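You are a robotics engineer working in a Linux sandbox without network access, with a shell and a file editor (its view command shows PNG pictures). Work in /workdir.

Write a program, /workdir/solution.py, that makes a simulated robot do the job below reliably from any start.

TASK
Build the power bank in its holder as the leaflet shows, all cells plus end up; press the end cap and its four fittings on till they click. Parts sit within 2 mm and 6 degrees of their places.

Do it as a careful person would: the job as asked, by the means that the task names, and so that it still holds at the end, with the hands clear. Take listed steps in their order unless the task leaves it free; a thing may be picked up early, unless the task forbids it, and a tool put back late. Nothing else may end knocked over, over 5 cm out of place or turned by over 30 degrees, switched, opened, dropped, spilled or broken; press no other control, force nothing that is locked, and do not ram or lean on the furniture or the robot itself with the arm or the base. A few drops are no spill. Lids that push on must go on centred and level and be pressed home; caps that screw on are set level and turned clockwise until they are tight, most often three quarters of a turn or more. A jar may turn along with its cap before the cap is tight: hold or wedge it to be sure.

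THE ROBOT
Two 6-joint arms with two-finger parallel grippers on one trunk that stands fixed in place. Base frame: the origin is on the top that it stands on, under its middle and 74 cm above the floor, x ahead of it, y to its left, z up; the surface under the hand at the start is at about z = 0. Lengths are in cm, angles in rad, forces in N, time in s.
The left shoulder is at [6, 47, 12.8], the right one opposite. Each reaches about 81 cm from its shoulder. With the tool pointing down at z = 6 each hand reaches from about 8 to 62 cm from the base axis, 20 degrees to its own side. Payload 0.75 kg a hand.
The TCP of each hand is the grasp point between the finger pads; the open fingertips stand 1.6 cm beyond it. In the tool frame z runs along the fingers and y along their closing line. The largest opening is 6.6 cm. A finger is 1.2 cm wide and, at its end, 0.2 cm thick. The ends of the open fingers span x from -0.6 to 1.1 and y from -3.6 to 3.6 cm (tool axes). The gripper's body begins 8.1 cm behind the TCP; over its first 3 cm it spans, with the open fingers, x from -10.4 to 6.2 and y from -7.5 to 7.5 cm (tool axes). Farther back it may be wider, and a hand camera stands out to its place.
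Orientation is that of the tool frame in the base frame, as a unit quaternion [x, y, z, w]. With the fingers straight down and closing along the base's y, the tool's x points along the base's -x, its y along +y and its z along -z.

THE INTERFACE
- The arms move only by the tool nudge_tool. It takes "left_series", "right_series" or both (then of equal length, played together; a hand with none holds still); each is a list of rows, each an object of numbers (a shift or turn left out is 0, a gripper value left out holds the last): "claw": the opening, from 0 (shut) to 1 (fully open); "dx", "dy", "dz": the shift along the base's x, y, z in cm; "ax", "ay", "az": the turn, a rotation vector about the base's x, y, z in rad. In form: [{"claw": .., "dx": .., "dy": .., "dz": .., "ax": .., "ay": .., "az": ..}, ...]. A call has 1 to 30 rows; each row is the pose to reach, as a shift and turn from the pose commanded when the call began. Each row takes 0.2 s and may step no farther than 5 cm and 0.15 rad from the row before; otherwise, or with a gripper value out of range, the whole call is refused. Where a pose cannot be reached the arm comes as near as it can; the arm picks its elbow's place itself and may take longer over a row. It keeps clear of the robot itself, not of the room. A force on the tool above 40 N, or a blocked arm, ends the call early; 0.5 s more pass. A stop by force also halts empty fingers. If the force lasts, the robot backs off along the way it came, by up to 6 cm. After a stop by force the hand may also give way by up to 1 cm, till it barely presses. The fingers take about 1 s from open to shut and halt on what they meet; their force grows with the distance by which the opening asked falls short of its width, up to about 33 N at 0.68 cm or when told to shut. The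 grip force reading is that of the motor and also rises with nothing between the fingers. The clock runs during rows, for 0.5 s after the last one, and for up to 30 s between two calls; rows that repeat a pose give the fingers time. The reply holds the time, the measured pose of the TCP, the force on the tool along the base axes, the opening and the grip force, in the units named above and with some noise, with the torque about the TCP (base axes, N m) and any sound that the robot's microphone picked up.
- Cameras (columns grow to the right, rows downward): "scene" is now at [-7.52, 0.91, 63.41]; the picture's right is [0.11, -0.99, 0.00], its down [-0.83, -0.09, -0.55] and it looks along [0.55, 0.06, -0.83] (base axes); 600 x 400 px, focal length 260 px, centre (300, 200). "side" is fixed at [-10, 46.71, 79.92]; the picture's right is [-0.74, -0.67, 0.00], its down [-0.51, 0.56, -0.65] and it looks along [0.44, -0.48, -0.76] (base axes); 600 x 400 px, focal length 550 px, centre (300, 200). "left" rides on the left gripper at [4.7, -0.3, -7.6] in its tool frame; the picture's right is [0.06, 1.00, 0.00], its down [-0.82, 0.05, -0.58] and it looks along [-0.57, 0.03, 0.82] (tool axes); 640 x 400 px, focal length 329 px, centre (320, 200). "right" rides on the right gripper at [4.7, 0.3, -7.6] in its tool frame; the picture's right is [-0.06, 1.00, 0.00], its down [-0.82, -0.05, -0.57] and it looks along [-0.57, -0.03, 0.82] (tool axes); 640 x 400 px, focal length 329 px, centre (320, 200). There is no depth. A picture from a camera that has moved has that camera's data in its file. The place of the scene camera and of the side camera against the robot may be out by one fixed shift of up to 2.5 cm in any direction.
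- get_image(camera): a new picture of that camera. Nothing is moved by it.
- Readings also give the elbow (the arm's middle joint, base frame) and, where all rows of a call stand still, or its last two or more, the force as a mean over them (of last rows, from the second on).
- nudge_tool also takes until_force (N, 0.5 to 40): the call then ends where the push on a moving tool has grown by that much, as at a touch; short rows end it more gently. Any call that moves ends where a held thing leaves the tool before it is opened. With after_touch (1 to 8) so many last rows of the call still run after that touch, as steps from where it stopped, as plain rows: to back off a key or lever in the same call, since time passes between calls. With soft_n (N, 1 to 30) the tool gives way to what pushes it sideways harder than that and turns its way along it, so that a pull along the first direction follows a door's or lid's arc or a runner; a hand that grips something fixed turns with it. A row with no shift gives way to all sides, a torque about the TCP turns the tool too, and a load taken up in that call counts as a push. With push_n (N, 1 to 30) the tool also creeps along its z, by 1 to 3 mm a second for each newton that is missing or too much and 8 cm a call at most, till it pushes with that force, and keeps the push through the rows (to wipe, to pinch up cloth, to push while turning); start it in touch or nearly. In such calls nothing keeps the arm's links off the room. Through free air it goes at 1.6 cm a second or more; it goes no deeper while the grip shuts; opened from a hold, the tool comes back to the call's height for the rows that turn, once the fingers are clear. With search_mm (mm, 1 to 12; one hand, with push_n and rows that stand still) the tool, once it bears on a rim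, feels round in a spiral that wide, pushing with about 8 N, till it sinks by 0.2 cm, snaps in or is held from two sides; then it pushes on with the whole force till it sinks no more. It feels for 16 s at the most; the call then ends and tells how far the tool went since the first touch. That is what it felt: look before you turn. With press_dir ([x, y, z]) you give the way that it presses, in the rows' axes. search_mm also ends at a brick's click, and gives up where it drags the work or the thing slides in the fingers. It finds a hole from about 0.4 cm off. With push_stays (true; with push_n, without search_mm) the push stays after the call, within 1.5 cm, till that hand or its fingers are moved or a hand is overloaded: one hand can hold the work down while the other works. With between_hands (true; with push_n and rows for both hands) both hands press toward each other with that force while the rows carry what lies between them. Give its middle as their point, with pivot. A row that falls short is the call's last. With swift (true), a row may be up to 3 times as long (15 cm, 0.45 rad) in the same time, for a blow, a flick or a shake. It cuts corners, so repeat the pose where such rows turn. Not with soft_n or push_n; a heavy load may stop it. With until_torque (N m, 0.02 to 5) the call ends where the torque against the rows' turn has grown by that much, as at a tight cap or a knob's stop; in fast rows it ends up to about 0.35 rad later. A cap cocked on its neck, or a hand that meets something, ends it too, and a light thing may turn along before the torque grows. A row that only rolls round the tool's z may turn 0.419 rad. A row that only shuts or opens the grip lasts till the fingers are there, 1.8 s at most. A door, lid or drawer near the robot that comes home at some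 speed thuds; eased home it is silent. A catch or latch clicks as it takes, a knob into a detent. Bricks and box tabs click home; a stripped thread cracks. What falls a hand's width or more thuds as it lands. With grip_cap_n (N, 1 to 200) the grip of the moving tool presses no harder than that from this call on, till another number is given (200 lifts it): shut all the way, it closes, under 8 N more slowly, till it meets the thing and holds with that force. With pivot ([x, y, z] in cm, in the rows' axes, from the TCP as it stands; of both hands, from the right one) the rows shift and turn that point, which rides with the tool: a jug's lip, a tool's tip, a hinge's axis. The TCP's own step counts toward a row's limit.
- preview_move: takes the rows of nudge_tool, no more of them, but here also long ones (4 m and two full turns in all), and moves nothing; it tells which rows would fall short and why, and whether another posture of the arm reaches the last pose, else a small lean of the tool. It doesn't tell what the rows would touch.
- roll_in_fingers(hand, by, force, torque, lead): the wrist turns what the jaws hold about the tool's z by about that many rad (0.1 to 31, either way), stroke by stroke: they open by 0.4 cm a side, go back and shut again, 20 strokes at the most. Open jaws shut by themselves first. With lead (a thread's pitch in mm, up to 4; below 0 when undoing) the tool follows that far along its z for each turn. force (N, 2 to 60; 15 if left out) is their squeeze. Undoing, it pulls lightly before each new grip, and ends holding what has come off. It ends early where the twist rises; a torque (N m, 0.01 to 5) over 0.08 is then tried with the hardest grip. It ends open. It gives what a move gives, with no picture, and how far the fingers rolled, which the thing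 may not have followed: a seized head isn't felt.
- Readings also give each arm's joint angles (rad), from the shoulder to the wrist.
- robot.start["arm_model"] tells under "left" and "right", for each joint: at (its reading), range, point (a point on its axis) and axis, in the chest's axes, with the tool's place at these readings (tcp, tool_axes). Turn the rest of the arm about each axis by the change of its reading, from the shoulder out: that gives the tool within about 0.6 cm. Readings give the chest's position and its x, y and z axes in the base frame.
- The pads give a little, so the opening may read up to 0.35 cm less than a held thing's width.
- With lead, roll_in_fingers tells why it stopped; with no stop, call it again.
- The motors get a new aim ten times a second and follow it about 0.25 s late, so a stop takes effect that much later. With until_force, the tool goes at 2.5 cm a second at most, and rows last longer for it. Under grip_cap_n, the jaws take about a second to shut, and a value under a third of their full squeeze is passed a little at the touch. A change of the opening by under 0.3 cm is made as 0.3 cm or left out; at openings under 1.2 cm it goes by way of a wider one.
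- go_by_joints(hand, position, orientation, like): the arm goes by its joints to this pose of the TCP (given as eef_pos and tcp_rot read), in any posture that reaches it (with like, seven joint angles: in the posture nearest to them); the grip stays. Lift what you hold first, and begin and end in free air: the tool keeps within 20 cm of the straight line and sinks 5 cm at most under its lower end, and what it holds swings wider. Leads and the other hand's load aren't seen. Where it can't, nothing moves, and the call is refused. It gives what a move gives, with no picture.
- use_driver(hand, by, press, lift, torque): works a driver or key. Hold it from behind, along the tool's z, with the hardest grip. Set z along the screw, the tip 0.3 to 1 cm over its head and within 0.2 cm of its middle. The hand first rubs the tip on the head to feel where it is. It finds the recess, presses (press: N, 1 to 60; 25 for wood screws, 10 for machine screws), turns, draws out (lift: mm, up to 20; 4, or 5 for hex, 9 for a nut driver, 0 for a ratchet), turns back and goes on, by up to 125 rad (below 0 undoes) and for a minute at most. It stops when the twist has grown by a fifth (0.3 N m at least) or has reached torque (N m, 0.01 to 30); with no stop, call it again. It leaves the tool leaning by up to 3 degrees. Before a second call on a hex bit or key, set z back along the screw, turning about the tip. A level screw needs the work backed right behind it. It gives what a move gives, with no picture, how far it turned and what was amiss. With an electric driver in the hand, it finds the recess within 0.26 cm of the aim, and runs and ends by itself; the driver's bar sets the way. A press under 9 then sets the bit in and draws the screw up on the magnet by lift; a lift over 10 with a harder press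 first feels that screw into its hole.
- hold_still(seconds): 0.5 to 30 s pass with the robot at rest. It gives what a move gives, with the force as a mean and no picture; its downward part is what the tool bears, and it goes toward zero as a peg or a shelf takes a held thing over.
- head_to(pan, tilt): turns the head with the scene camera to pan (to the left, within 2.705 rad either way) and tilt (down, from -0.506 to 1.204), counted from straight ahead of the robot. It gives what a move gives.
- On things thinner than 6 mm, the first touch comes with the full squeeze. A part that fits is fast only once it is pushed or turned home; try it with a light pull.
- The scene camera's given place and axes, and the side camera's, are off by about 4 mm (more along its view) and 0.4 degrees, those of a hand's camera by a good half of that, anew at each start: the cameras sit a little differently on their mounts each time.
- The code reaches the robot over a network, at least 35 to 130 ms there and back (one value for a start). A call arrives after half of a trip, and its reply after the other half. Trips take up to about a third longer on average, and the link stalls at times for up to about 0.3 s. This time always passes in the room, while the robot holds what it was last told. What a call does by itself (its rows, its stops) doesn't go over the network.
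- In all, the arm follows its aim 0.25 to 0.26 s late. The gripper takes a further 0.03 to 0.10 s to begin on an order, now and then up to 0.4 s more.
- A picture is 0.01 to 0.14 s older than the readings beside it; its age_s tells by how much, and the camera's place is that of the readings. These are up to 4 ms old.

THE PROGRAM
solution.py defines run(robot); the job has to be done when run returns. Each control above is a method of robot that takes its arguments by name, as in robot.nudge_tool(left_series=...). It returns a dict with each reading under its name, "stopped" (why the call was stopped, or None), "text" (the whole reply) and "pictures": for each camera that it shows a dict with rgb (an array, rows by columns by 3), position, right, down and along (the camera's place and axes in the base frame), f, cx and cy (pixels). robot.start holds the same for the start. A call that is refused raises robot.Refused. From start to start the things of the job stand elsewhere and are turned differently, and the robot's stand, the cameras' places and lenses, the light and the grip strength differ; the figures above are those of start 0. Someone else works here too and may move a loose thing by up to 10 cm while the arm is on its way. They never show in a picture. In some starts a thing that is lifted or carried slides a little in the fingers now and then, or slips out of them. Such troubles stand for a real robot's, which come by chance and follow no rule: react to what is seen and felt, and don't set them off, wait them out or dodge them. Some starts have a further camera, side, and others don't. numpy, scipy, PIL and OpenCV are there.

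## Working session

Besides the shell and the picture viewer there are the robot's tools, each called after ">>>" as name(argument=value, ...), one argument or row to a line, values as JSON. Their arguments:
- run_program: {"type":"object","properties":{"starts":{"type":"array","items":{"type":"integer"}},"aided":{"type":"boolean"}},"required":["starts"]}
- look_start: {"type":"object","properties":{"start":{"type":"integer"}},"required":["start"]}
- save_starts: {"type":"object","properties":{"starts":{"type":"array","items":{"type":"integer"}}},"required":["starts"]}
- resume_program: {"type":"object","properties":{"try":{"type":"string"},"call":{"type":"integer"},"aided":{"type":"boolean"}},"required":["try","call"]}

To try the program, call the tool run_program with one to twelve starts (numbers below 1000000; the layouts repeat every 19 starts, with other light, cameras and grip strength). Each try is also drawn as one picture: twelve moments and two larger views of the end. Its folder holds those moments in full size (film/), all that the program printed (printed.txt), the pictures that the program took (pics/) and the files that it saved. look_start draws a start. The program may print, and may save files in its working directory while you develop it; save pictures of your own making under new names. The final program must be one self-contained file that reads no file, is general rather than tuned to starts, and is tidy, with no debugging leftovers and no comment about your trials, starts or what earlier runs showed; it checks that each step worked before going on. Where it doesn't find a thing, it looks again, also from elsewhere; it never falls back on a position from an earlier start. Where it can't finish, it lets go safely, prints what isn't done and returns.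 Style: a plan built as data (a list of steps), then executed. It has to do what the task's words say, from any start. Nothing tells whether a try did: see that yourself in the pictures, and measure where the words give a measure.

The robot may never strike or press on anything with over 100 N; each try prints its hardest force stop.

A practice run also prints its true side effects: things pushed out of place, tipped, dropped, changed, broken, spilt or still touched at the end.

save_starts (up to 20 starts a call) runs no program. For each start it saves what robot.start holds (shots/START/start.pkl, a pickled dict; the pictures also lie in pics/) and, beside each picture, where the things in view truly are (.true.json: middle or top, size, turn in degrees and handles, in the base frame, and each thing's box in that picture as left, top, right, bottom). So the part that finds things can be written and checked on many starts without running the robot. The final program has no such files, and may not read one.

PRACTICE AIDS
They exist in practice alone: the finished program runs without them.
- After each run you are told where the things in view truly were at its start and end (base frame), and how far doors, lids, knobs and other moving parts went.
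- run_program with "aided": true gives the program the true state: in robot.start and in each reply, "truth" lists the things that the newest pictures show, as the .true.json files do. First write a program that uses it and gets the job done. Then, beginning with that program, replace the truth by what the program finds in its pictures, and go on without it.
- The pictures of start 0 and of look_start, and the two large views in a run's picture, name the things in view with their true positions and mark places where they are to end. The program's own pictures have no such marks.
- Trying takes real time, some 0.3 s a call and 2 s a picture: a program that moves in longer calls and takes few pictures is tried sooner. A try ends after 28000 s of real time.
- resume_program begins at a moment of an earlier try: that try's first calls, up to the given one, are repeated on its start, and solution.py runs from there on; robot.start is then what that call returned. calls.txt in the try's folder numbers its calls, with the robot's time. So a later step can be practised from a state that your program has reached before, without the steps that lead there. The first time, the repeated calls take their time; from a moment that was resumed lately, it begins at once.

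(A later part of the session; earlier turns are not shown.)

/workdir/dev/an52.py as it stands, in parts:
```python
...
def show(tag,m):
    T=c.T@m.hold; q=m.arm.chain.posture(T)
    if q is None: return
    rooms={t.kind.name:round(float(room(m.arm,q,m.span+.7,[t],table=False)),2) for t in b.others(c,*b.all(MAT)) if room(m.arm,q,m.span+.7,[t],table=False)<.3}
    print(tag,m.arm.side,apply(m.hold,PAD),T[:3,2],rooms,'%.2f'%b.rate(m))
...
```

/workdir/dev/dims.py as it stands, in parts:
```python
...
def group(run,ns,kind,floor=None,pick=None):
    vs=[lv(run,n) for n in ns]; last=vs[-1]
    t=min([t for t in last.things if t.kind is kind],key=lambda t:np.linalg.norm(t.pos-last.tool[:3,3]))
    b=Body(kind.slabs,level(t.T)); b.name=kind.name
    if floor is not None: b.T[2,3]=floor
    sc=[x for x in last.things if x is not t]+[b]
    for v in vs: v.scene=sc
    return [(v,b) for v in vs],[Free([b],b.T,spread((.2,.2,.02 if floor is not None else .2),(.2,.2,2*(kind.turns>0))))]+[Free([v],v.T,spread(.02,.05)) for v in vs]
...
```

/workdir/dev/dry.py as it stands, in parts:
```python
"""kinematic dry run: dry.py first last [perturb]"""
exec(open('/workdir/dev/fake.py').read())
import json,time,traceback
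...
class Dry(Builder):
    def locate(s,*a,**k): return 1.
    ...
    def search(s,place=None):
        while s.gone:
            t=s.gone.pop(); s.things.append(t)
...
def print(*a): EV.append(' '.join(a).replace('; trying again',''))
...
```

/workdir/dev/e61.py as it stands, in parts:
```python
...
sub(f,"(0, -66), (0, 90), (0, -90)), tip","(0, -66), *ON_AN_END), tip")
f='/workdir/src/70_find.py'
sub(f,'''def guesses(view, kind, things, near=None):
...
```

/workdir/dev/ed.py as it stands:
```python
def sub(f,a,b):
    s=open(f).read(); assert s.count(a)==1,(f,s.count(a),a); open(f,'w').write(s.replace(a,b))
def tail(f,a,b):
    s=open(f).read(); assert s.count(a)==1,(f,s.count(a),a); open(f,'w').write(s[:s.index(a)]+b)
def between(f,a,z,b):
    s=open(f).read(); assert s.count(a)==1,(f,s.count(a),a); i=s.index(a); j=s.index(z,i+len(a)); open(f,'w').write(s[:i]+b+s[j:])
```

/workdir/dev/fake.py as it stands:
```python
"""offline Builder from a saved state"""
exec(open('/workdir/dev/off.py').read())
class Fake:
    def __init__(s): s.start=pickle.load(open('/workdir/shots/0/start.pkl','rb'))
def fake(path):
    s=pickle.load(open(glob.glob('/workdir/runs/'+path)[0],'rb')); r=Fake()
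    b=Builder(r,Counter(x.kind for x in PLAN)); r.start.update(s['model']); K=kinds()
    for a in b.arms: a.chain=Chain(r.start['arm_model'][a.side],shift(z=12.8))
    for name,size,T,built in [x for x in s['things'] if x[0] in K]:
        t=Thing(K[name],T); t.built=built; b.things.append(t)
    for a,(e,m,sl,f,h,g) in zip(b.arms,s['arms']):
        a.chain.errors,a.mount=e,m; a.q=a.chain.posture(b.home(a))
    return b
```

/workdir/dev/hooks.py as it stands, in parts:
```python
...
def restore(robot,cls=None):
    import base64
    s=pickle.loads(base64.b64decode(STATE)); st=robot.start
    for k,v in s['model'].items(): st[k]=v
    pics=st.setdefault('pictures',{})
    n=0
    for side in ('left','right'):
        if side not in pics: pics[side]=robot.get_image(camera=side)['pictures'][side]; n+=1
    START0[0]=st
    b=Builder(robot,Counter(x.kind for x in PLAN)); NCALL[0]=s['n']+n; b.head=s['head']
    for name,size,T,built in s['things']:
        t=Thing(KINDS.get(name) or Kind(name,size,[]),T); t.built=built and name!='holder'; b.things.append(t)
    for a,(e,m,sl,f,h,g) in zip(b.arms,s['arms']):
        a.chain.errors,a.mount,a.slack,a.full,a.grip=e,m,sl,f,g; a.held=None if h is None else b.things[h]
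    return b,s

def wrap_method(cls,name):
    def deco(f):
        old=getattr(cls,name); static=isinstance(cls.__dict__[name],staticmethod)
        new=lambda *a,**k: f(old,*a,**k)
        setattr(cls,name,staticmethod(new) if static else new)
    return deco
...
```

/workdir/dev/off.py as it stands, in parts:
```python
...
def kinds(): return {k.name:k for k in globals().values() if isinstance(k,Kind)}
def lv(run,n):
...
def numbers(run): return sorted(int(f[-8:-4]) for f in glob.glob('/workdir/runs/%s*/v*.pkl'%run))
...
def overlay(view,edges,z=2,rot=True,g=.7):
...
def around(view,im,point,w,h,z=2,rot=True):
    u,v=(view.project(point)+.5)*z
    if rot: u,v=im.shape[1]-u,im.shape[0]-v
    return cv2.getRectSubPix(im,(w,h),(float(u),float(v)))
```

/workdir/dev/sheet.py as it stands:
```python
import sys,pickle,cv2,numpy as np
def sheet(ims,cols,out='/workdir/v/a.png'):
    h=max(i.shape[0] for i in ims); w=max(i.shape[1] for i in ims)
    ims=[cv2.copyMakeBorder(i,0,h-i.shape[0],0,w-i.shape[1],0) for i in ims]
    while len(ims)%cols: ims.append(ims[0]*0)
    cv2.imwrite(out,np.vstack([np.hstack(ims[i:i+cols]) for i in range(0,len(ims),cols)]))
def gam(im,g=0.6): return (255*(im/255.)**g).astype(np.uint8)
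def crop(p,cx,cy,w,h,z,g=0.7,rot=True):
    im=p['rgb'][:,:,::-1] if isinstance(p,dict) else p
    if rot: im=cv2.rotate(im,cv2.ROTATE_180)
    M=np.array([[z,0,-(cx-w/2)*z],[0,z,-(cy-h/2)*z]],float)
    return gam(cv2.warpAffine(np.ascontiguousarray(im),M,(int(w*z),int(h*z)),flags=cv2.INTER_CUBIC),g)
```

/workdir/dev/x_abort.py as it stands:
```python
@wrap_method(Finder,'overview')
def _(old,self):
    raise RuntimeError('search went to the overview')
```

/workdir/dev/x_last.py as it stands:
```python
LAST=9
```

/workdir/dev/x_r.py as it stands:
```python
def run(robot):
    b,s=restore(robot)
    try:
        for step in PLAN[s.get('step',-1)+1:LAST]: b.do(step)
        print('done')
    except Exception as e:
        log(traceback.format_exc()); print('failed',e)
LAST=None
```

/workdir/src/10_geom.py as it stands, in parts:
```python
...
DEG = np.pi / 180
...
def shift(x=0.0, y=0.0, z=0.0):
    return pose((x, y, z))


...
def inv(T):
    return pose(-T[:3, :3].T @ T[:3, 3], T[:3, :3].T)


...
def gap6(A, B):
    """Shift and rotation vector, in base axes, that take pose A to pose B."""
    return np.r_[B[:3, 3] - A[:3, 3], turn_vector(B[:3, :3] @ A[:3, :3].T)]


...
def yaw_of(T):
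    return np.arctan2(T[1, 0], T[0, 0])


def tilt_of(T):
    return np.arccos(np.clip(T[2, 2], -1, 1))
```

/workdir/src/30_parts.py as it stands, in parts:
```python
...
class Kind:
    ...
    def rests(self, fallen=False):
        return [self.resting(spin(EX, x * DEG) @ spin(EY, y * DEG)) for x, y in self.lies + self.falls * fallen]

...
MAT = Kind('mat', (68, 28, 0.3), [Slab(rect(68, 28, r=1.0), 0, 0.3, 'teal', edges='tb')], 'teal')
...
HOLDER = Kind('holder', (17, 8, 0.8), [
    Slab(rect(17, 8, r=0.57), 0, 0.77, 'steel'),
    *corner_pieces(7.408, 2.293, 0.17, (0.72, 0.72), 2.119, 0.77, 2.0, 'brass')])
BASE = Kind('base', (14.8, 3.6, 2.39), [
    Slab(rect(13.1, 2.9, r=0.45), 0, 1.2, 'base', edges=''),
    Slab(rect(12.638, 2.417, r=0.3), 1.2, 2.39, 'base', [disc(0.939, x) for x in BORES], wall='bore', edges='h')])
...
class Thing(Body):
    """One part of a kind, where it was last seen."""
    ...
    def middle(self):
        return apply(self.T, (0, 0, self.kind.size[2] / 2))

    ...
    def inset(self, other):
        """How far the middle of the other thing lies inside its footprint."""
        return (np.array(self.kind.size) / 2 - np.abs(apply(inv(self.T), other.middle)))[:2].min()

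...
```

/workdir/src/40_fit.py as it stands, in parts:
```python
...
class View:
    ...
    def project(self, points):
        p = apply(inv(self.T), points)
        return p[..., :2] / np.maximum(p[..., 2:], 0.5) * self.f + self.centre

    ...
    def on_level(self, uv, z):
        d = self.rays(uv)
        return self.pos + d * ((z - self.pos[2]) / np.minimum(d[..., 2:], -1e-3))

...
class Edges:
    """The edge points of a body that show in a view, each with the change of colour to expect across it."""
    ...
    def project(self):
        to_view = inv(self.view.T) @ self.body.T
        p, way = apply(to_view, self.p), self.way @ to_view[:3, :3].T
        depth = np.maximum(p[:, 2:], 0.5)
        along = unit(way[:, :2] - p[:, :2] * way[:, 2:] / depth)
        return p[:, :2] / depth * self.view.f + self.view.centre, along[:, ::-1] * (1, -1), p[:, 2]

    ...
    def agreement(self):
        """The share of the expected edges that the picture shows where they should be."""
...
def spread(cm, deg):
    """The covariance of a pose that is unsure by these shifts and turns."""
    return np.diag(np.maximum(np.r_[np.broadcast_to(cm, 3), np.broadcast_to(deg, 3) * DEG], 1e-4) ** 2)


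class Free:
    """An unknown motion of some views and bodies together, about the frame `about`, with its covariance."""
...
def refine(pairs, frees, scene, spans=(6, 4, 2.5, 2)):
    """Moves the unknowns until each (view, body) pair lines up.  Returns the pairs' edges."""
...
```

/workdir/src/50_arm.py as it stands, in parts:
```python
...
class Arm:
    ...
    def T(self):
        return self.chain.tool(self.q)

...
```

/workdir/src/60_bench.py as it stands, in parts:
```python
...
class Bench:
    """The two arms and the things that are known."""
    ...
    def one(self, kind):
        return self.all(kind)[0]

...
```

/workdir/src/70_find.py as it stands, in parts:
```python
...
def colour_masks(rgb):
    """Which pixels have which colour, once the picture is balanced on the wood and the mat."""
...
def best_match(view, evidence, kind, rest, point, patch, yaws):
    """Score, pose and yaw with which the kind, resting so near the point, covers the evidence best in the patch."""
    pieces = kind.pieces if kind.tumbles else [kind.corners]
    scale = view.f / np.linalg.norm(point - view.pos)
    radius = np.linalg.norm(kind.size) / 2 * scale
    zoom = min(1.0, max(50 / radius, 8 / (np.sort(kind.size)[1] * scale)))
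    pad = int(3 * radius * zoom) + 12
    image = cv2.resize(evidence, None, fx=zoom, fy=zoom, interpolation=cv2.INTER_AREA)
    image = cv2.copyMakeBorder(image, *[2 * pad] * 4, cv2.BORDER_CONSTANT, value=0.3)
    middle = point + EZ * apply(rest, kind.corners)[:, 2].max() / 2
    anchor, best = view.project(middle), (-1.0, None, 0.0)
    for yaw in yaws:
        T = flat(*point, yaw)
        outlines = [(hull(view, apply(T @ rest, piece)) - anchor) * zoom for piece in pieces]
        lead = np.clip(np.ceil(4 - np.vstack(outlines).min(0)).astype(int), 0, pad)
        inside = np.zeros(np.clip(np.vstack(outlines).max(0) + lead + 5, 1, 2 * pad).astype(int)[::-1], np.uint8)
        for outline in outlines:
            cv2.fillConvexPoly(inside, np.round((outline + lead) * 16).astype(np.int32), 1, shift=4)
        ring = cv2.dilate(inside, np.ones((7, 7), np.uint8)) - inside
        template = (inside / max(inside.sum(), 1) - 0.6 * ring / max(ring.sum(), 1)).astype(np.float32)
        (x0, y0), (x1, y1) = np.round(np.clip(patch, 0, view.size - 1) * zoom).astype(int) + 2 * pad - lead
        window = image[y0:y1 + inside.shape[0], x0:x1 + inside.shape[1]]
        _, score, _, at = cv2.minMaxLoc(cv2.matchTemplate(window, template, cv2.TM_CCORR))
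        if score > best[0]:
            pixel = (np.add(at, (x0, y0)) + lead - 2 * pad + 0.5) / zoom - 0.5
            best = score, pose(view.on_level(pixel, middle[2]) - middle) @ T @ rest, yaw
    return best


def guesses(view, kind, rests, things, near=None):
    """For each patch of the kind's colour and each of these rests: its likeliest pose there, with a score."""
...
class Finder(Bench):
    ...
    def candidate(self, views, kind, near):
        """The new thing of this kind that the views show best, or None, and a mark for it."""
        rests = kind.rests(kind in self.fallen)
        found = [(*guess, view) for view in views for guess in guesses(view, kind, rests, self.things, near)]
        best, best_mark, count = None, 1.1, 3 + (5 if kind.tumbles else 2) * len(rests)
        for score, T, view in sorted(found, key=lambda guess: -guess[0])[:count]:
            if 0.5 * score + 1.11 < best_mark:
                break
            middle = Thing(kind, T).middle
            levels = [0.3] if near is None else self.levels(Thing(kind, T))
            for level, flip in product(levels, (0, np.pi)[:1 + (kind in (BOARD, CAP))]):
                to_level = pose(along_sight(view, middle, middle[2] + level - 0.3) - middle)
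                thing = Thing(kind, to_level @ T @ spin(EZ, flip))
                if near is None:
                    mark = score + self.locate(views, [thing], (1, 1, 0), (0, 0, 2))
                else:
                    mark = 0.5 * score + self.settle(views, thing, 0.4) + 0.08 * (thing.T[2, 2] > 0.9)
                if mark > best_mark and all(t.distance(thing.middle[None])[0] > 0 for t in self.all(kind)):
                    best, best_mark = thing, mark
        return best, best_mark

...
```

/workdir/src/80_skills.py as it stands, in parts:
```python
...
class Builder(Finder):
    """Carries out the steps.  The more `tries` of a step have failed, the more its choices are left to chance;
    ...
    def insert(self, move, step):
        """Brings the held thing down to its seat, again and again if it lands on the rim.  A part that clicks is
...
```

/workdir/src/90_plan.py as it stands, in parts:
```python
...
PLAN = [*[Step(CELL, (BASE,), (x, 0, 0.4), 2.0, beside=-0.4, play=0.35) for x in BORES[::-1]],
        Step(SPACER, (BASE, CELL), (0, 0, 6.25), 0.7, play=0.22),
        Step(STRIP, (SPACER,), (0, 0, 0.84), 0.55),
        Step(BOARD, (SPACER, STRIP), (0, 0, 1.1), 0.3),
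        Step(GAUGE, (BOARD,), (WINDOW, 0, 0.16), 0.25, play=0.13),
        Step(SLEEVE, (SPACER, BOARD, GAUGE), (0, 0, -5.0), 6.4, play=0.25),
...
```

View /workdir/v/show.jpg

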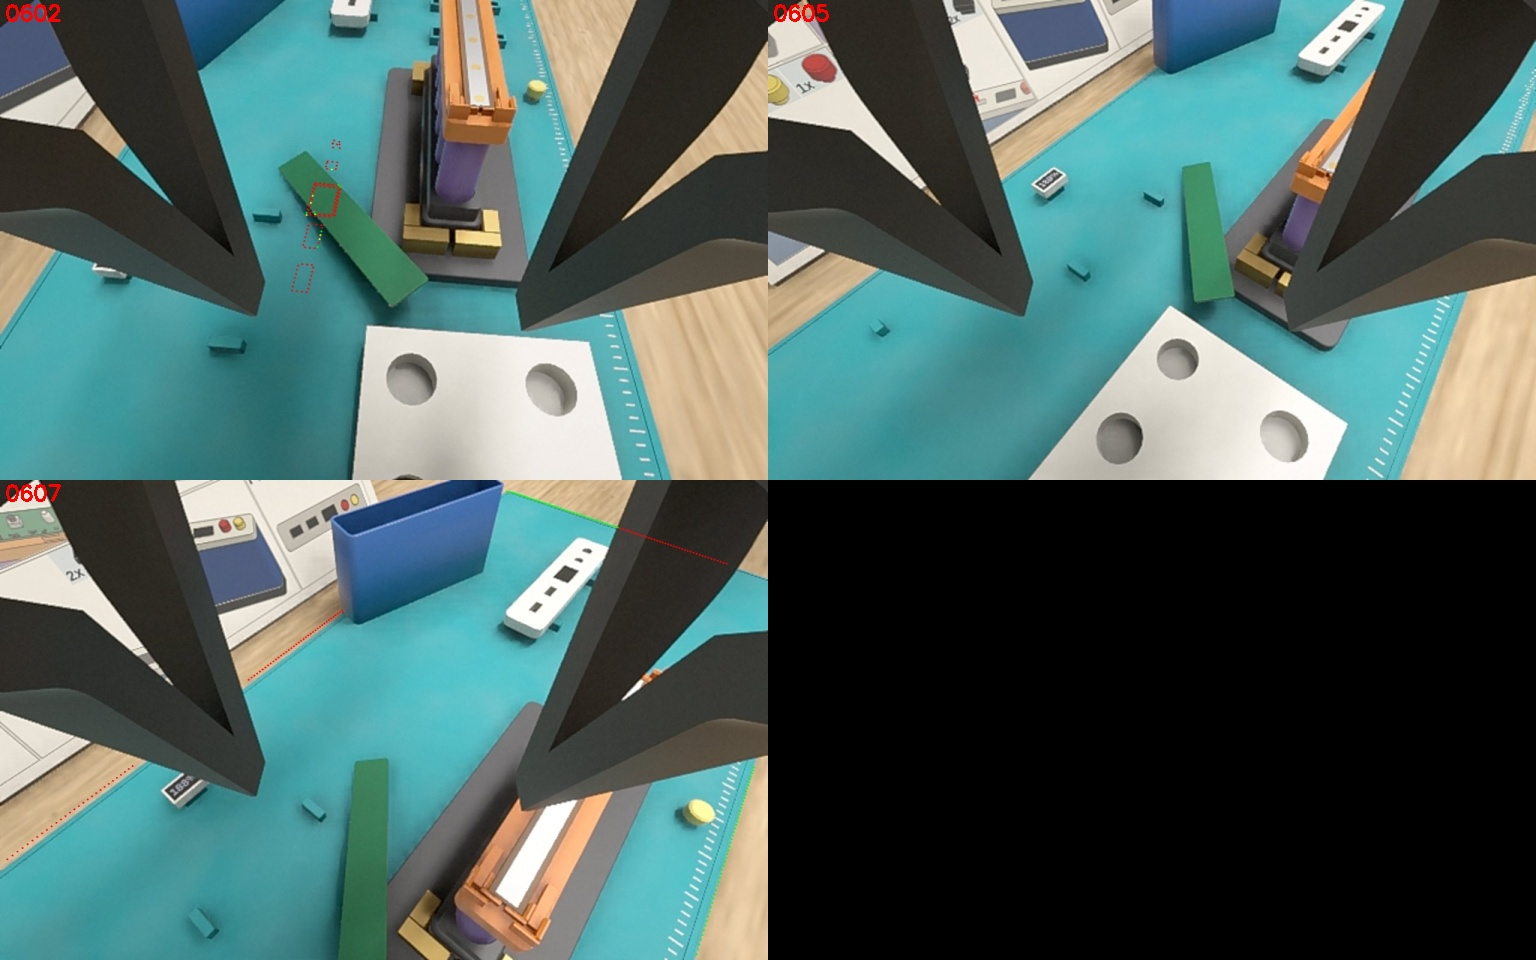

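```bash
cd /workdir && cat > dev/an53.py <<'E'
exec(open('/workdir/dev/off.py').read())
import re
from collections import defaultdict
R=defaultdict(list); b=Bench.__new__(Bench)
for run in ['039_start%d'%k for k in range(143,151)]+['038_start%d'%k for k in range(135,143)]:
    log=open('/workdir/runs/%s/log.txt'%run).read(); ncal=int(re.search(r'SAVED cal.pkl call (\d+)',log).group(1))
    for n in [n for n in numbers(run) if n<ncal][4::4]:
        out=[]
        for z in (.3,0):
            v=lv(run,n)
            if v.d['side']=='scene': break
            th={t.kind:t for t in v.things}; th[MAT].T[2,3]=z; T0=v.T
            free, play = Free([v], v.T, spread(1, 3)), Free([th[BASE]], th[BASE].T, spread((0.03, 0.03, 0), (0, 0, 0.2)))
            e=refine([(v,th[HOLDER]),(v,th[BASE])],[free,play],v.things,(12,9,6,4,3,2))
            out.append((inv(v.T)@th[BASE].T,e[0].agreement(),len(e[0])))
        if len(out)==2 and out[0][1]>.6: R['holder(cam)'].append(np.r_[gap6(out[0][0],out[1][0])*[10,10,10,57,57,57],out[0][1],out[1][1],out[0][2],out[1][2]])
    for m in re.finditer(r' PICK \d+ (.+?) (?:left|right) \[(.+?)\].*\n(?:.*\n)*?  locate (\d+) .*\n(?:.*\n)*?  locate (\d+) ',log):
        name,c,n=m.group(1),np.array(m.group(2).split(),float),int(m.group(4)); out=[]
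        for z in (.3,0):
            v=lv(run,n); b.things=v.things; b.one(MAT).T[2,3]=z
            t=min([t for t in v.things if t.kind.name==name],key=lambda t:np.linalg.norm(t.middle-c))
            if b.one(MAT).inset(t)<1: break
            a=b.locate([v],[t],(.3,.3,.06),(.5,.5,3)); out.append((t.T@shift(z=t.kind.size[2]/2),a,len(Edges(v,t,v.things))))
        if len(out)==2 and out[0][1]>.6: R[name].append(np.r_[gap6(out[0][0],out[1][0])*[10,10,10,57,57,57],out[0][1],out[1][1],out[0][2],out[1][2]])
for k,r in R.items():
    r=np.array(r); print('%-14s'%k,len(r),'mean',r.mean(0),'max',np.abs(r[:,:6]).max(0))
E
OMP_NUM_THREADS=1 python3 dev/an53.py
```

```text
holder(cam)    64 mean [ -0.    -0.02   0.06   0.01   0.01   0.     0.92   0.93 233.52 257.52] max [0.04 0.15 0.45 0.12 0.06 0.06]
cell           53 mean [  0.01   0.     0.01  -0.    -0.02  -0.     0.96   0.97 101.62 103.81] max [0.35 0.22 0.13 0.25 0.44 0.  ]
spacer         12 mean [ -0.04  -0.02  -0.03  -0.02  -0.    -0.     0.97   0.98 359.58 359.  ] max [0.16 0.19 0.39 0.12 0.05 0.05]
contact strip  15 mean [  0.     0.     0.     0.     0.     0.     0.77   0.77 190.73 190.73] max [0. 0. 0. 0. 0. 0.]
board          15 mean [  0.     0.     0.     0.     0.     0.     0.71   0.71 342.47 342.47] max [0. 0. 0. 0. 0. 0.]
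gauge          14 mean [ 0.    0.    0.    0.    0.    0.    0.97  0.97 75.86 75.86] max [0. 0. 0. 0. 0. 0.]
sleeve         14 mean [  0.01   0.     0.01   0.01  -0.01  -0.     0.78   0.78 457.   456.71] max [0.03 0.03 0.05 0.04 0.06 0.02]
end cap        14 mean [  0.     0.     0.     0.     0.     0.     0.98   0.98 287.07 287.07] max [0. 0. 0. 0. 0. 0.]
red button     6 mean [ 0.    0.    0.    0.    0.    0.    0.99  0.99 25.83 25.83] max [0. 0. 0. 0. 0. 0.]
port cover     12 mean [-0.01 -0.02  0.01 -0.    0.   -0.02  0.94  1.   27.42 27.92] max [0.06 0.09 0.03 0.01 0.03 0.15]
yellow lens    6 mean [-0.   -0.    0.    0.    0.    0.    0.9   0.89 23.5  24.83] max [0.02 0.03 0.   0.   0.   0.  ]
```

```bash
cd /workdir && python3 - <<'E'
import sys; sys.path.insert(0,'/workdir/dev')
from ed import *
sub('/workdir/src/70_find.py',"levels = [0.3] if near is None","levels = [0.3 * (kind is not MAT)] if near is None")
sub('/workdir/dev/hooks.py',"    return b,s\n","    b.one(MAT).T[2,3]=0\n    return b,s\n")
sub('/workdir/dev/fake.py',"    return b\n","    b.one(MAT).T[2,3]=0\n    return b\n")
E
cat > dev/x_fallen.py <<'E'
@wrap_method(Builder,'do')
def _(old,self,step):
    self.fallen.add(step.kind); return old(self,step)
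E
dev/build.sh dev/hooks.py dev/x_r.py dev/x_abort.py dev/x_last.py dev/x_fallen.py runs/040_start148/f599.pkl && echo built
```

```text
built
```

>>> resume_program(
  try="runs/040_start148",
  call=599,
)

```text
start 148: the program ran to its end; ended at 736 s after 8 calls; force stops 0; side effects: none; picture: runs/043_start148/film.png
truly, at the start (base frame, cm): purple cell middle [22.3, 22.7, 3.6], turned 161.0 degrees; purple cell middle [17.6, 15.9, 0.9], turned 92.0 degrees; purple cell middle [22.4, -2.4, 3.6], turned -174.0 degrees; purple cell middle [49.7, 23.7, 3.6], turned 166.0 degrees; purple cell middle [32.0, 16.0, 3.9], turned -90.0 degrees; purple cell middle [32.0, 11.8, 3.9], turned -90.0 degrees; orange cell spacer middle [37.0, 27.3, 1.0], turned 167.0 degrees; contact strip middle [45.8, 23.5, 1.1], turned -92.0 degrees; green charge board middle [39.8, 7.5, 1.4], turned -88.0 degrees; charge gauge middle [45.8, 7.5, 1.3], turned -90.0 degrees; blue aluminium sleeve middle [47.3, -15.3, 3.8], turned -108.0 degrees; white end cap middle [37.8, -21.5, 1.5], turned -90.0 degrees; rubber port cover middle [14.9, -1.1, 0.6], turned 118.0 degrees; rubber port cover middle [12.9, -19.8, 0.6], turned -120.0 degrees; red power button middle [27.9, -17.6, 0.9], turned 136.0 degrees; yellow torch lens middle [23.9, -8.6, 0.9], turned -115.0 degrees
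truly, at the end (base frame, cm): purple cell middle [30.4, -0.6, 4.7], turned 137.0 degrees; purple cell middle [30.4, 3.6, 4.7], turned -99.0 degrees; purple cell middle [30.4, -6.7, 4.7], turned -168.0 degrees; purple cell middle [30.4, 1.5, 4.7], turned 115.0 degrees; purple cell middle [30.4, -2.6, 4.7], turned -115.0 degrees; purple cell middle [30.3, -4.6, 4.7], turned -113.0 degrees; orange cell spacer middle [30.4, -1.5, 8.0], turned 90.0 degrees; contact strip middle [30.4, -1.5, 8.3], turned -90.0 degrees; green charge board middle [35.7, 4.2, 1.2], turned -52.0 degrees; charge gauge middle [45.8, 7.5, 1.3], turned -90.0 degrees; blue aluminium sleeve middle [47.3, -15.3, 3.8], turned -108.0 degrees; white end cap middle [37.8, -21.5, 1.5], turned -90.0 degrees; rubber port cover middle [14.9, -1.1, 0.6], turned 118.0 degrees; rubber port cover middle [12.9, -19.8, 0.6], turned -120.0 degrees; red power button middle [27.9, -17.6, 0.9], turned 136.0 degrees; yellow torch lens middle [23.9, -8.6, 0.9], turned -115.0 degrees
the board is not where it was; trying again
failed CRASH RuntimeError('search went to the overview')
```

```bash
cd /workdir && cat > dev/an54.py <<'E'
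exec(open('/workdir/dev/fake.py').read())
run,name=sys.argv[1],sys.argv[2]; ns=list(map(int,sys.argv[3:]))
b=Builder(Fake(),Counter(x.kind for x in PLAN)); vs=[lv(run,n) for n in ns]; kind=kinds()[name]
b.things=[t for t in vs[-1].things if t.kind is not kind or t.built]; b.one(MAT).T[2,3]=0; b.fallen={kind}
import re
m=re.search(r'EXAMINE \[(.*?)\] \w+ \[%d,'%ns[0],open(glob.glob('/workdir/runs/%s*/log.txt'%run)[0]).read())
near=np.array(m.group(1).split(),float) if m else vs[-1].on_level(vs[-1].centre,1)
for v in vs:
    for s,T in guesses(v,kind,kind.rests(True),b.things,near): print('guess',v.n,'%.2f'%s,Thing(kind,T).middle,'tilt %.0f yaw %.0f'%(tilt_of(T)/DEG,yaw_of(T)/DEG))
old=b.settle; tried=[]
def settle(views,t,cm):
    T=t.T; r=old(views,t,cm); tried.append((r,t)); print(' settle from z %.2f tilt %.0f -> %.2f'%(t.kind.size[2]*0+Thing(kind,T).middle[2],tilt_of(T)/DEG,r),t.middle,'up',t.T[:3,2],'yaw %.0f'%(yaw_of(t.T)/DEG),['%.2f'%Edges(v,t,b.things).agreement() for v in vs]); return r
b.settle=settle
best,mark=b.candidate(vs,kind,near); print(mark,best and best.middle)
t=best or max(tried,key=lambda x:x[0])[1]
cv2.imwrite('/workdir/v/show.jpg',np.hstack([around(v,overlay(v,[Edges(v,t,b.things)]),t.middle,600,500) for v in vs]))
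E
python3 dev/an54.py 043 board 605 607
```

```text
guess 605 0.67 [36.34  3.83  0.7 ] tilt 0 yaw -51
guess 605 0.64 [36.14  4.13  0.71] tilt 180 yaw -51
guess 607 0.60 [36.44  4.06  0.7 ] tilt 0 yaw -52
guess 607 0.57 [35.8   4.9   0.71] tilt 180 yaw -52
 settle from z 0.70 tilt 0 -> 0.16 [36.45  4.    1.17] up [0.07 0.04 1.  ] yaw -51 ['0.19', '0.37']
 settle from z 0.70 tilt 0 -> 0.18 [36.31  4.18  1.38] up [0.11 0.02 0.99] yaw 129 ['0.20', '0.41']
 settle from z 1.40 tilt 0 -> 0.36 [35.92  4.69  1.92] up [ 0.2  -0.04  0.98] yaw -51 ['0.33', '0.48']
 settle from z 1.40 tilt 0 -> 0.37 [35.94  4.67  1.88] up [ 0.2  -0.05  0.98] yaw 129 ['0.32', '0.45']
 settle from z 0.71 tilt 180 -> 0.67 [35.81  4.7   1.25] up [-0.2   0.04 -0.98] yaw -51 ['0.56', '0.80']
 settle from z 0.71 tilt 180 -> 0.66 [35.81  4.7   1.25] up [-0.2   0.04 -0.98] yaw 129 ['0.55', '0.80']
 settle from z 1.41 tilt 180 -> 0.71 [35.76  4.79  1.46] up [-0.19  0.06 -0.98] yaw -51 ['0.58', '0.92']
 settle from z 1.41 tilt 180 -> 0.71 [35.75  4.79  1.46] up [-0.2   0.05 -0.98] yaw 129 ['0.58', '0.92']
 settle from z 0.70 tilt 0 -> 0.41 [36.51  4.11  0.72] up [-0.  0.  1.] yaw -53 ['0.37', '0.40']
 settle from z 0.70 tilt 0 -> 0.42 [36.51  4.11  0.72] up [-0.  0.  1.] yaw 127 ['0.37', '0.40']
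 settle from z 1.40 tilt 0 -> 0.34 [35.91  4.7   1.98] up [ 0.19 -0.05  0.98] yaw -51 ['0.32', '0.53']
 settle from z 1.40 tilt 0 -> 0.35 [35.93  4.68  1.92] up [ 0.18 -0.06  0.98] yaw 129 ['0.32', '0.50']
 settle from z 0.71 tilt 180 -> 0.56 [35.75  5.05  0.71] up [ 0. -0. -1.] yaw -53 ['0.36', '0.55']
 settle from z 0.71 tilt 180 -> 0.56 [35.75  5.05  0.71] up [ 0. -0. -1.] yaw 127 ['0.36', '0.56']
 settle from z 1.41 tilt 180 -> 0.71 [35.74  4.82  1.51] up [-0.19  0.06 -0.98] yaw -51 ['0.58', '0.91']
 settle from z 1.41 tilt 180 -> 0.71 [35.74  4.8   1.49] up [-0.2   0.05 -0.98] yaw 129 ['0.58', '0.91']
1.1 None
```

View /workdir/v/show.jpg

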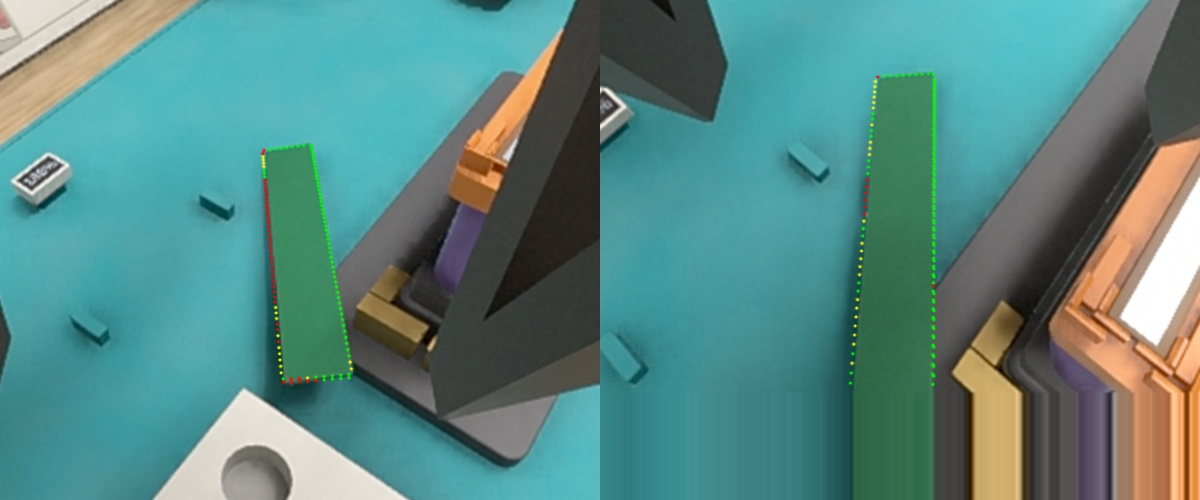

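```bash
cd /workdir && python3 - <<'E'
import sys; sys.path.insert(0,'/workdir/dev')
from ed import *
sub('/workdir/src/70_find.py',"""        rests = kind.rests(kind in self.fallen)
        found = [(*guess, view) for view in views for guess in guesses(view, kind, rests, self.things, near)]
        best, best_mark, count = None, 1.1, 3 + (5 if kind.tumbles else 2) * len(rests)
""","""        fallen = kind in self.fallen and kind.falls != ()
        rests = kind.rests(fallen)
        found = [(*guess, view) for view in views for guess in guesses(view, kind, rests, self.things, near)]
        best, best_mark, count = None, 0.95 if fallen else 1.1, 3 + (5 if kind.tumbles else 2) * len(rests)
""")
E
dev/build.sh dev/hooks.py dev/x_r.py dev/x_abort.py dev/x_last.py dev/x_fallen.py runs/040_start148/f599.pkl && echo built
```

```text
built
```

>>> resume_program(
  try="runs/040_start148",
  call=599,
)

```text
start 148: the program ran to its end; ended at 803 s after 52 calls; force stops 0; side effects: none; picture: runs/044_start148/film.png
truly, at the start (base frame, cm): purple cell middle [22.3, 22.7, 3.6], turned 161.0 degrees; purple cell middle [17.6, 15.9, 0.9], turned 92.0 degrees; purple cell middle [22.4, -2.4, 3.6], turned -174.0 degrees; purple cell middle [49.7, 23.7, 3.6], turned 166.0 degrees; purple cell middle [32.0, 16.0, 3.9], turned -90.0 degrees; purple cell middle [32.0, 11.8, 3.9], turned -90.0 degrees; orange cell spacer middle [37.0, 27.3, 1.0], turned 167.0 degrees; contact strip middle [45.8, 23.5, 1.1], turned -92.0 degrees; green charge board middle [39.8, 7.5, 1.4], turned -88.0 degrees; charge gauge middle [45.8, 7.5, 1.3], turned -90.0 degrees; blue aluminium sleeve middle [47.3, -15.3, 3.8], turned -108.0 degrees; white end cap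 middle [37.8, -21.5, 1.5], turned -90.0 degrees; rubber port cover middle [14.9, -1.1, 0.6], turned 118.0 degrees; rubber port cover middle [12.9, -19.8, 0.6], turned -120.0 degrees; red power button middle [27.9, -17.6, 0.9], turned 136.0 degrees; yellow torch lens middle [23.9, -8.6, 0.9], turned -115.0 degrees
truly, at the end (base frame, cm): purple cell middle [30.4, -0.6, 4.7], turned 137.0 degrees; purple cell middle [30.4, 3.6, 4.7], turned -99.0 degrees; purple cell middle [30.4, -6.7, 4.7], turned -168.0 degrees; purple cell middle [30.4, 1.5, 4.7], turned 115.0 degrees; purple cell middle [30.4, -2.6, 4.7], turned -115.0 degrees; purple cell middle [30.3, -4.6, 4.7], turned -113.0 degrees; orange cell spacer middle [30.4, -1.5, 8.0], turned 90.0 degrees; contact strip middle [30.4, -1.5, 8.3], turned -90.0 degrees; green charge board middle [11.0, 12.1, 0.3], turned -39.0 degrees; charge gauge middle [45.8, 7.5, 1.3], turned -90.0 degrees; blue aluminium sleeve middle [47.3, -15.3, 3.8], turned -108.0 degrees; white end cap middle [37.8, -21.5, 1.5], turned -90.0 degrees; rubber port cover middle [14.9, -1.1, 0.6], turned 118.0 degrees; rubber port cover middle [12.9, -19.8, 0.6], turned -120.0 degrees; red power button middle [27.9, -17.6, 0.9], turned 136.0 degrees; yellow torch lens middle [23.9, -8.6, 0.9], turned -115.0 degrees
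the board is not where it was; trying again
the board is not where it was; trying again
failed CRASH RuntimeError('search went to the overview')
```

```bash
cd /workdir && grep -v "creep\|stops so far" runs/044_start148/log.txt | cut -c1-150 | head -36
```

```text
STEP 8 board 600 time 1 cpu 0
 PICK 600 board left [35.88  3.9   0.71] tilt 0 gap 1.4 tool z [ 0.  0. -1.]
  locate 602 board agree 0.06 moved [16.5 -4.3  0. ] mm [-0.2  0.   5.1] deg at [37.53  3.47  0.32] tilt 0.1
PRINT 602 the board is not where it was; trying again
EXAMINE [37.53  3.47  1.  ] left [605, 607]
  locate 607 mat agree 0.81 moved [-0.7 -5.5  0. ] mm [ 0. -0. -0.] deg at [36.   -1.11  0.  ] tilt 0.0
  FOUND board [35.8   4.74  1.36] z 1.75 tilt 168 yaw 129 ['0.61', '0.90']
SEARCHED time 13 cpu 3
SAVED f607.pkl call 607
 PICK 607 board left [35.8   4.74  1.36] tilt 168 gap 1.4 tool z [-0.25  0.12 -0.96]
  locate 609 board agree 0.90 moved [-0.1 -0.9 -1.6] mm [-1.4  1.1  0.5] deg at [35.87  4.64  1.59] tilt 167.6
  locate 611 board agree 0.80 moved [ 0.1 -0.  -0.5] mm [-0.9  0.7  0. ] deg at [35.88  4.64  1.54] tilt 167.0
  locate 611 board agree 0.80 moved [-0.  0.  0.] mm [-1.   1.2  0.2] deg at [35.88  4.64  1.54] tilt 165.7
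  locate 614 board agree 0.76 moved [0.4 0.1 0.4] mm [0.1 0.  0.1] deg at [35.92  4.66  1.58] tilt 165.7
  jaws [-0.5  0.5 -0.7] mm [0.2 0.  0.4] deg w 1.89
  grip 628 True agree 0.97 moved [-0.5  0.1  0.5] mm [ 0.  -0.  -0.1] deg w 1.89
  tips in part [0.59 0.68]
 SETDOWN 628 board [11. 12.  0.]
  grip 630 True agree 1.00 moved [-0.4 -0.   0.4] mm [-0.  0. -0.] deg w 1.89
  SINK 638 from [-0.3 -0.   6.4] mm [ 0.1  0.  -0.2] deg rests -0.41 owed 0.00 now [-0.4 -0.8 -4.1] mm [0.2 0.2 0. ] deg
  jaws [-0.1  0.7 -1.5] mm [-0.  -0.1 -0. ] deg w 3.58
 PICK 641 board left [10.95 11.95  1.28] tilt 168 gap 1.4 tool z [ 0.51 -0.49 -0.7 ]
  locate 644 board agree 0.72 moved [ 6.1 -0.2  0.3] mm [-0.2 -0.1 -1.9] deg at [11.64 11.93  1.7 ] tilt 168.4
  locate 646 board agree 0.53 moved [ 0.7 -0.5  0.2] mm [-0.2 -0.1  0. ] deg at [11.71 11.89  1.72] tilt 168.5
  locate 646 board agree 0.52 moved [-0.1  0.2  0.8] mm [-2.2 -0.5  0.5] deg at [11.7  11.91  1.8 ] tilt 168.9
PRINT 646 the board is not where it was; trying again
EXAMINE [11.63 11.9   1.  ] left [649, 651]
Traceback (most recent call last):
  File "solution.py", line 2198, in _
    try: r=old(self,step)
           ~~~^^^^^^^^^^^
  File "solution.py", line 1982, in do
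    self.search(places)
    ~~~~~~~~~~~^^^^^^^^
  File "solution.py", line 2136, in <lambda>
    new=lambda *a,**k: f(old,*a,**k)
```

View /workdir/runs/044_start148/film.png

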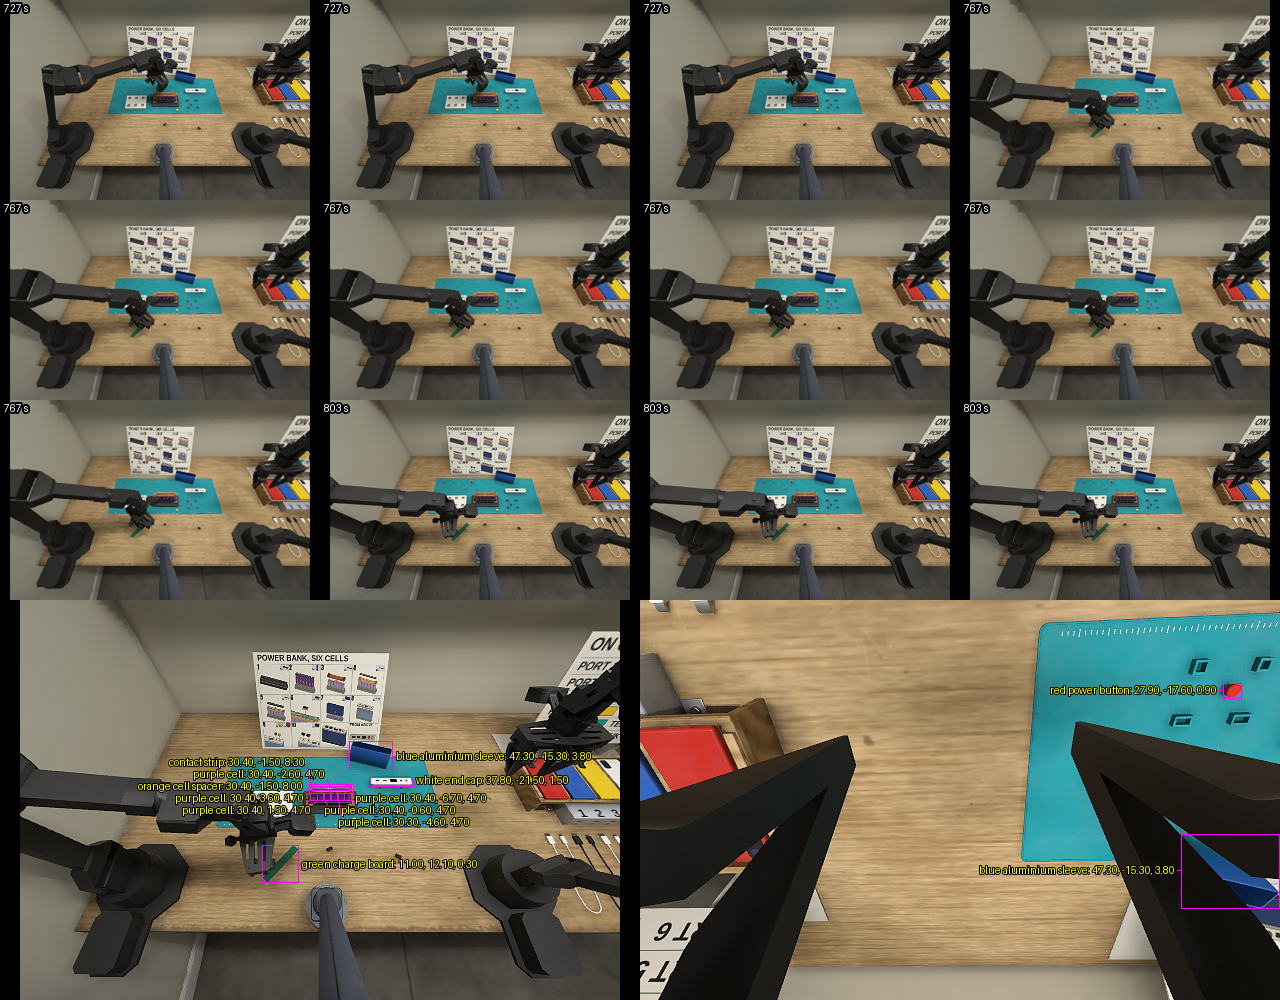

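```bash
cd /workdir && python3 dev/an54.py 044 board 649 651
```

```text
0.95 NoneTraceback (most recent call last):
  File "/workdir/dev/an54.py", line 15, in <module>
    t=best or max(tried,key=lambda x:x[0])[1]
              ~~~^^^^^^^^^^^^^^^^^^^^^^^^^
ValueError: max() iterable argument is empty
```

View /workdir/v/show.jpg

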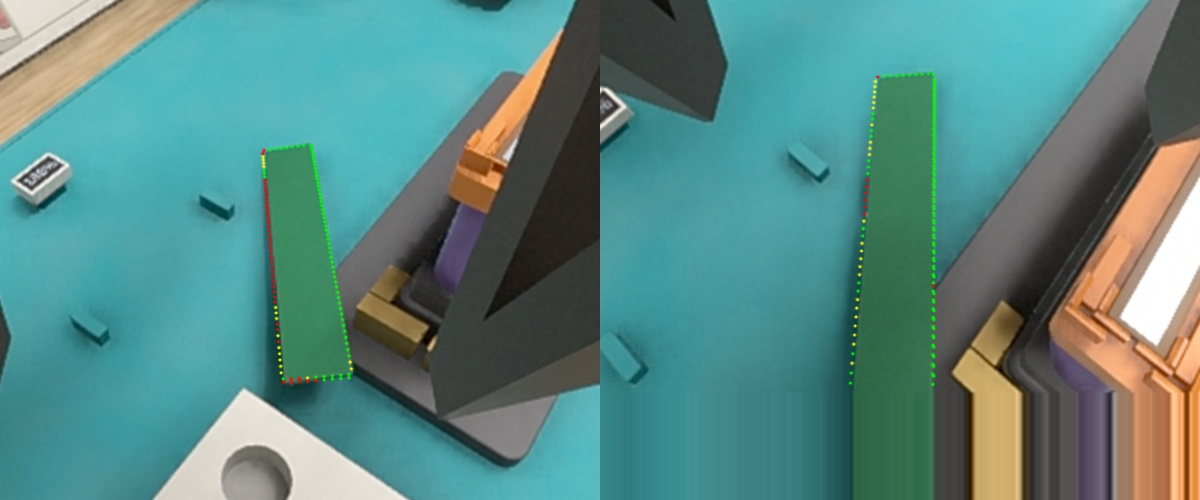

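```bash
cd /workdir && cat > dev/an55.py <<'E'
exec(open('/workdir/dev/off.py').read())
ims=[]
for n in (649,651):
    v=lv('044',n); m=colour_masks(v.rgb); im=overlay(v,[],z=1); mk=cv2.rotate((m['green']*255).astype(np.uint8),cv2.ROTATE_180)
    ims.append(np.vstack([im,cv2.cvtColor(mk,cv2.COLOR_GRAY2BGR)]))
    u=v.project(np.array([11.3,12.3,.7])).astype(int); c=v.rgb[u[1]-2:u[1]+3,u[0]-2:u[0]+3].mean((0,1)); print(u,c,cv2.cvtColor(c[None,None],cv2.COLOR_RGB2HSV))
cv2.imwrite('/workdir/v/show.jpg',np.hstack(ims))
E
python3 dev/an55.py
```

```text
[274 237] [0.38 0.51 0.4 ] [[[132.37   0.26   0.51]]]
[333  99] [0.24 0.35 0.27] [[[134.08   0.31   0.35]]]
```

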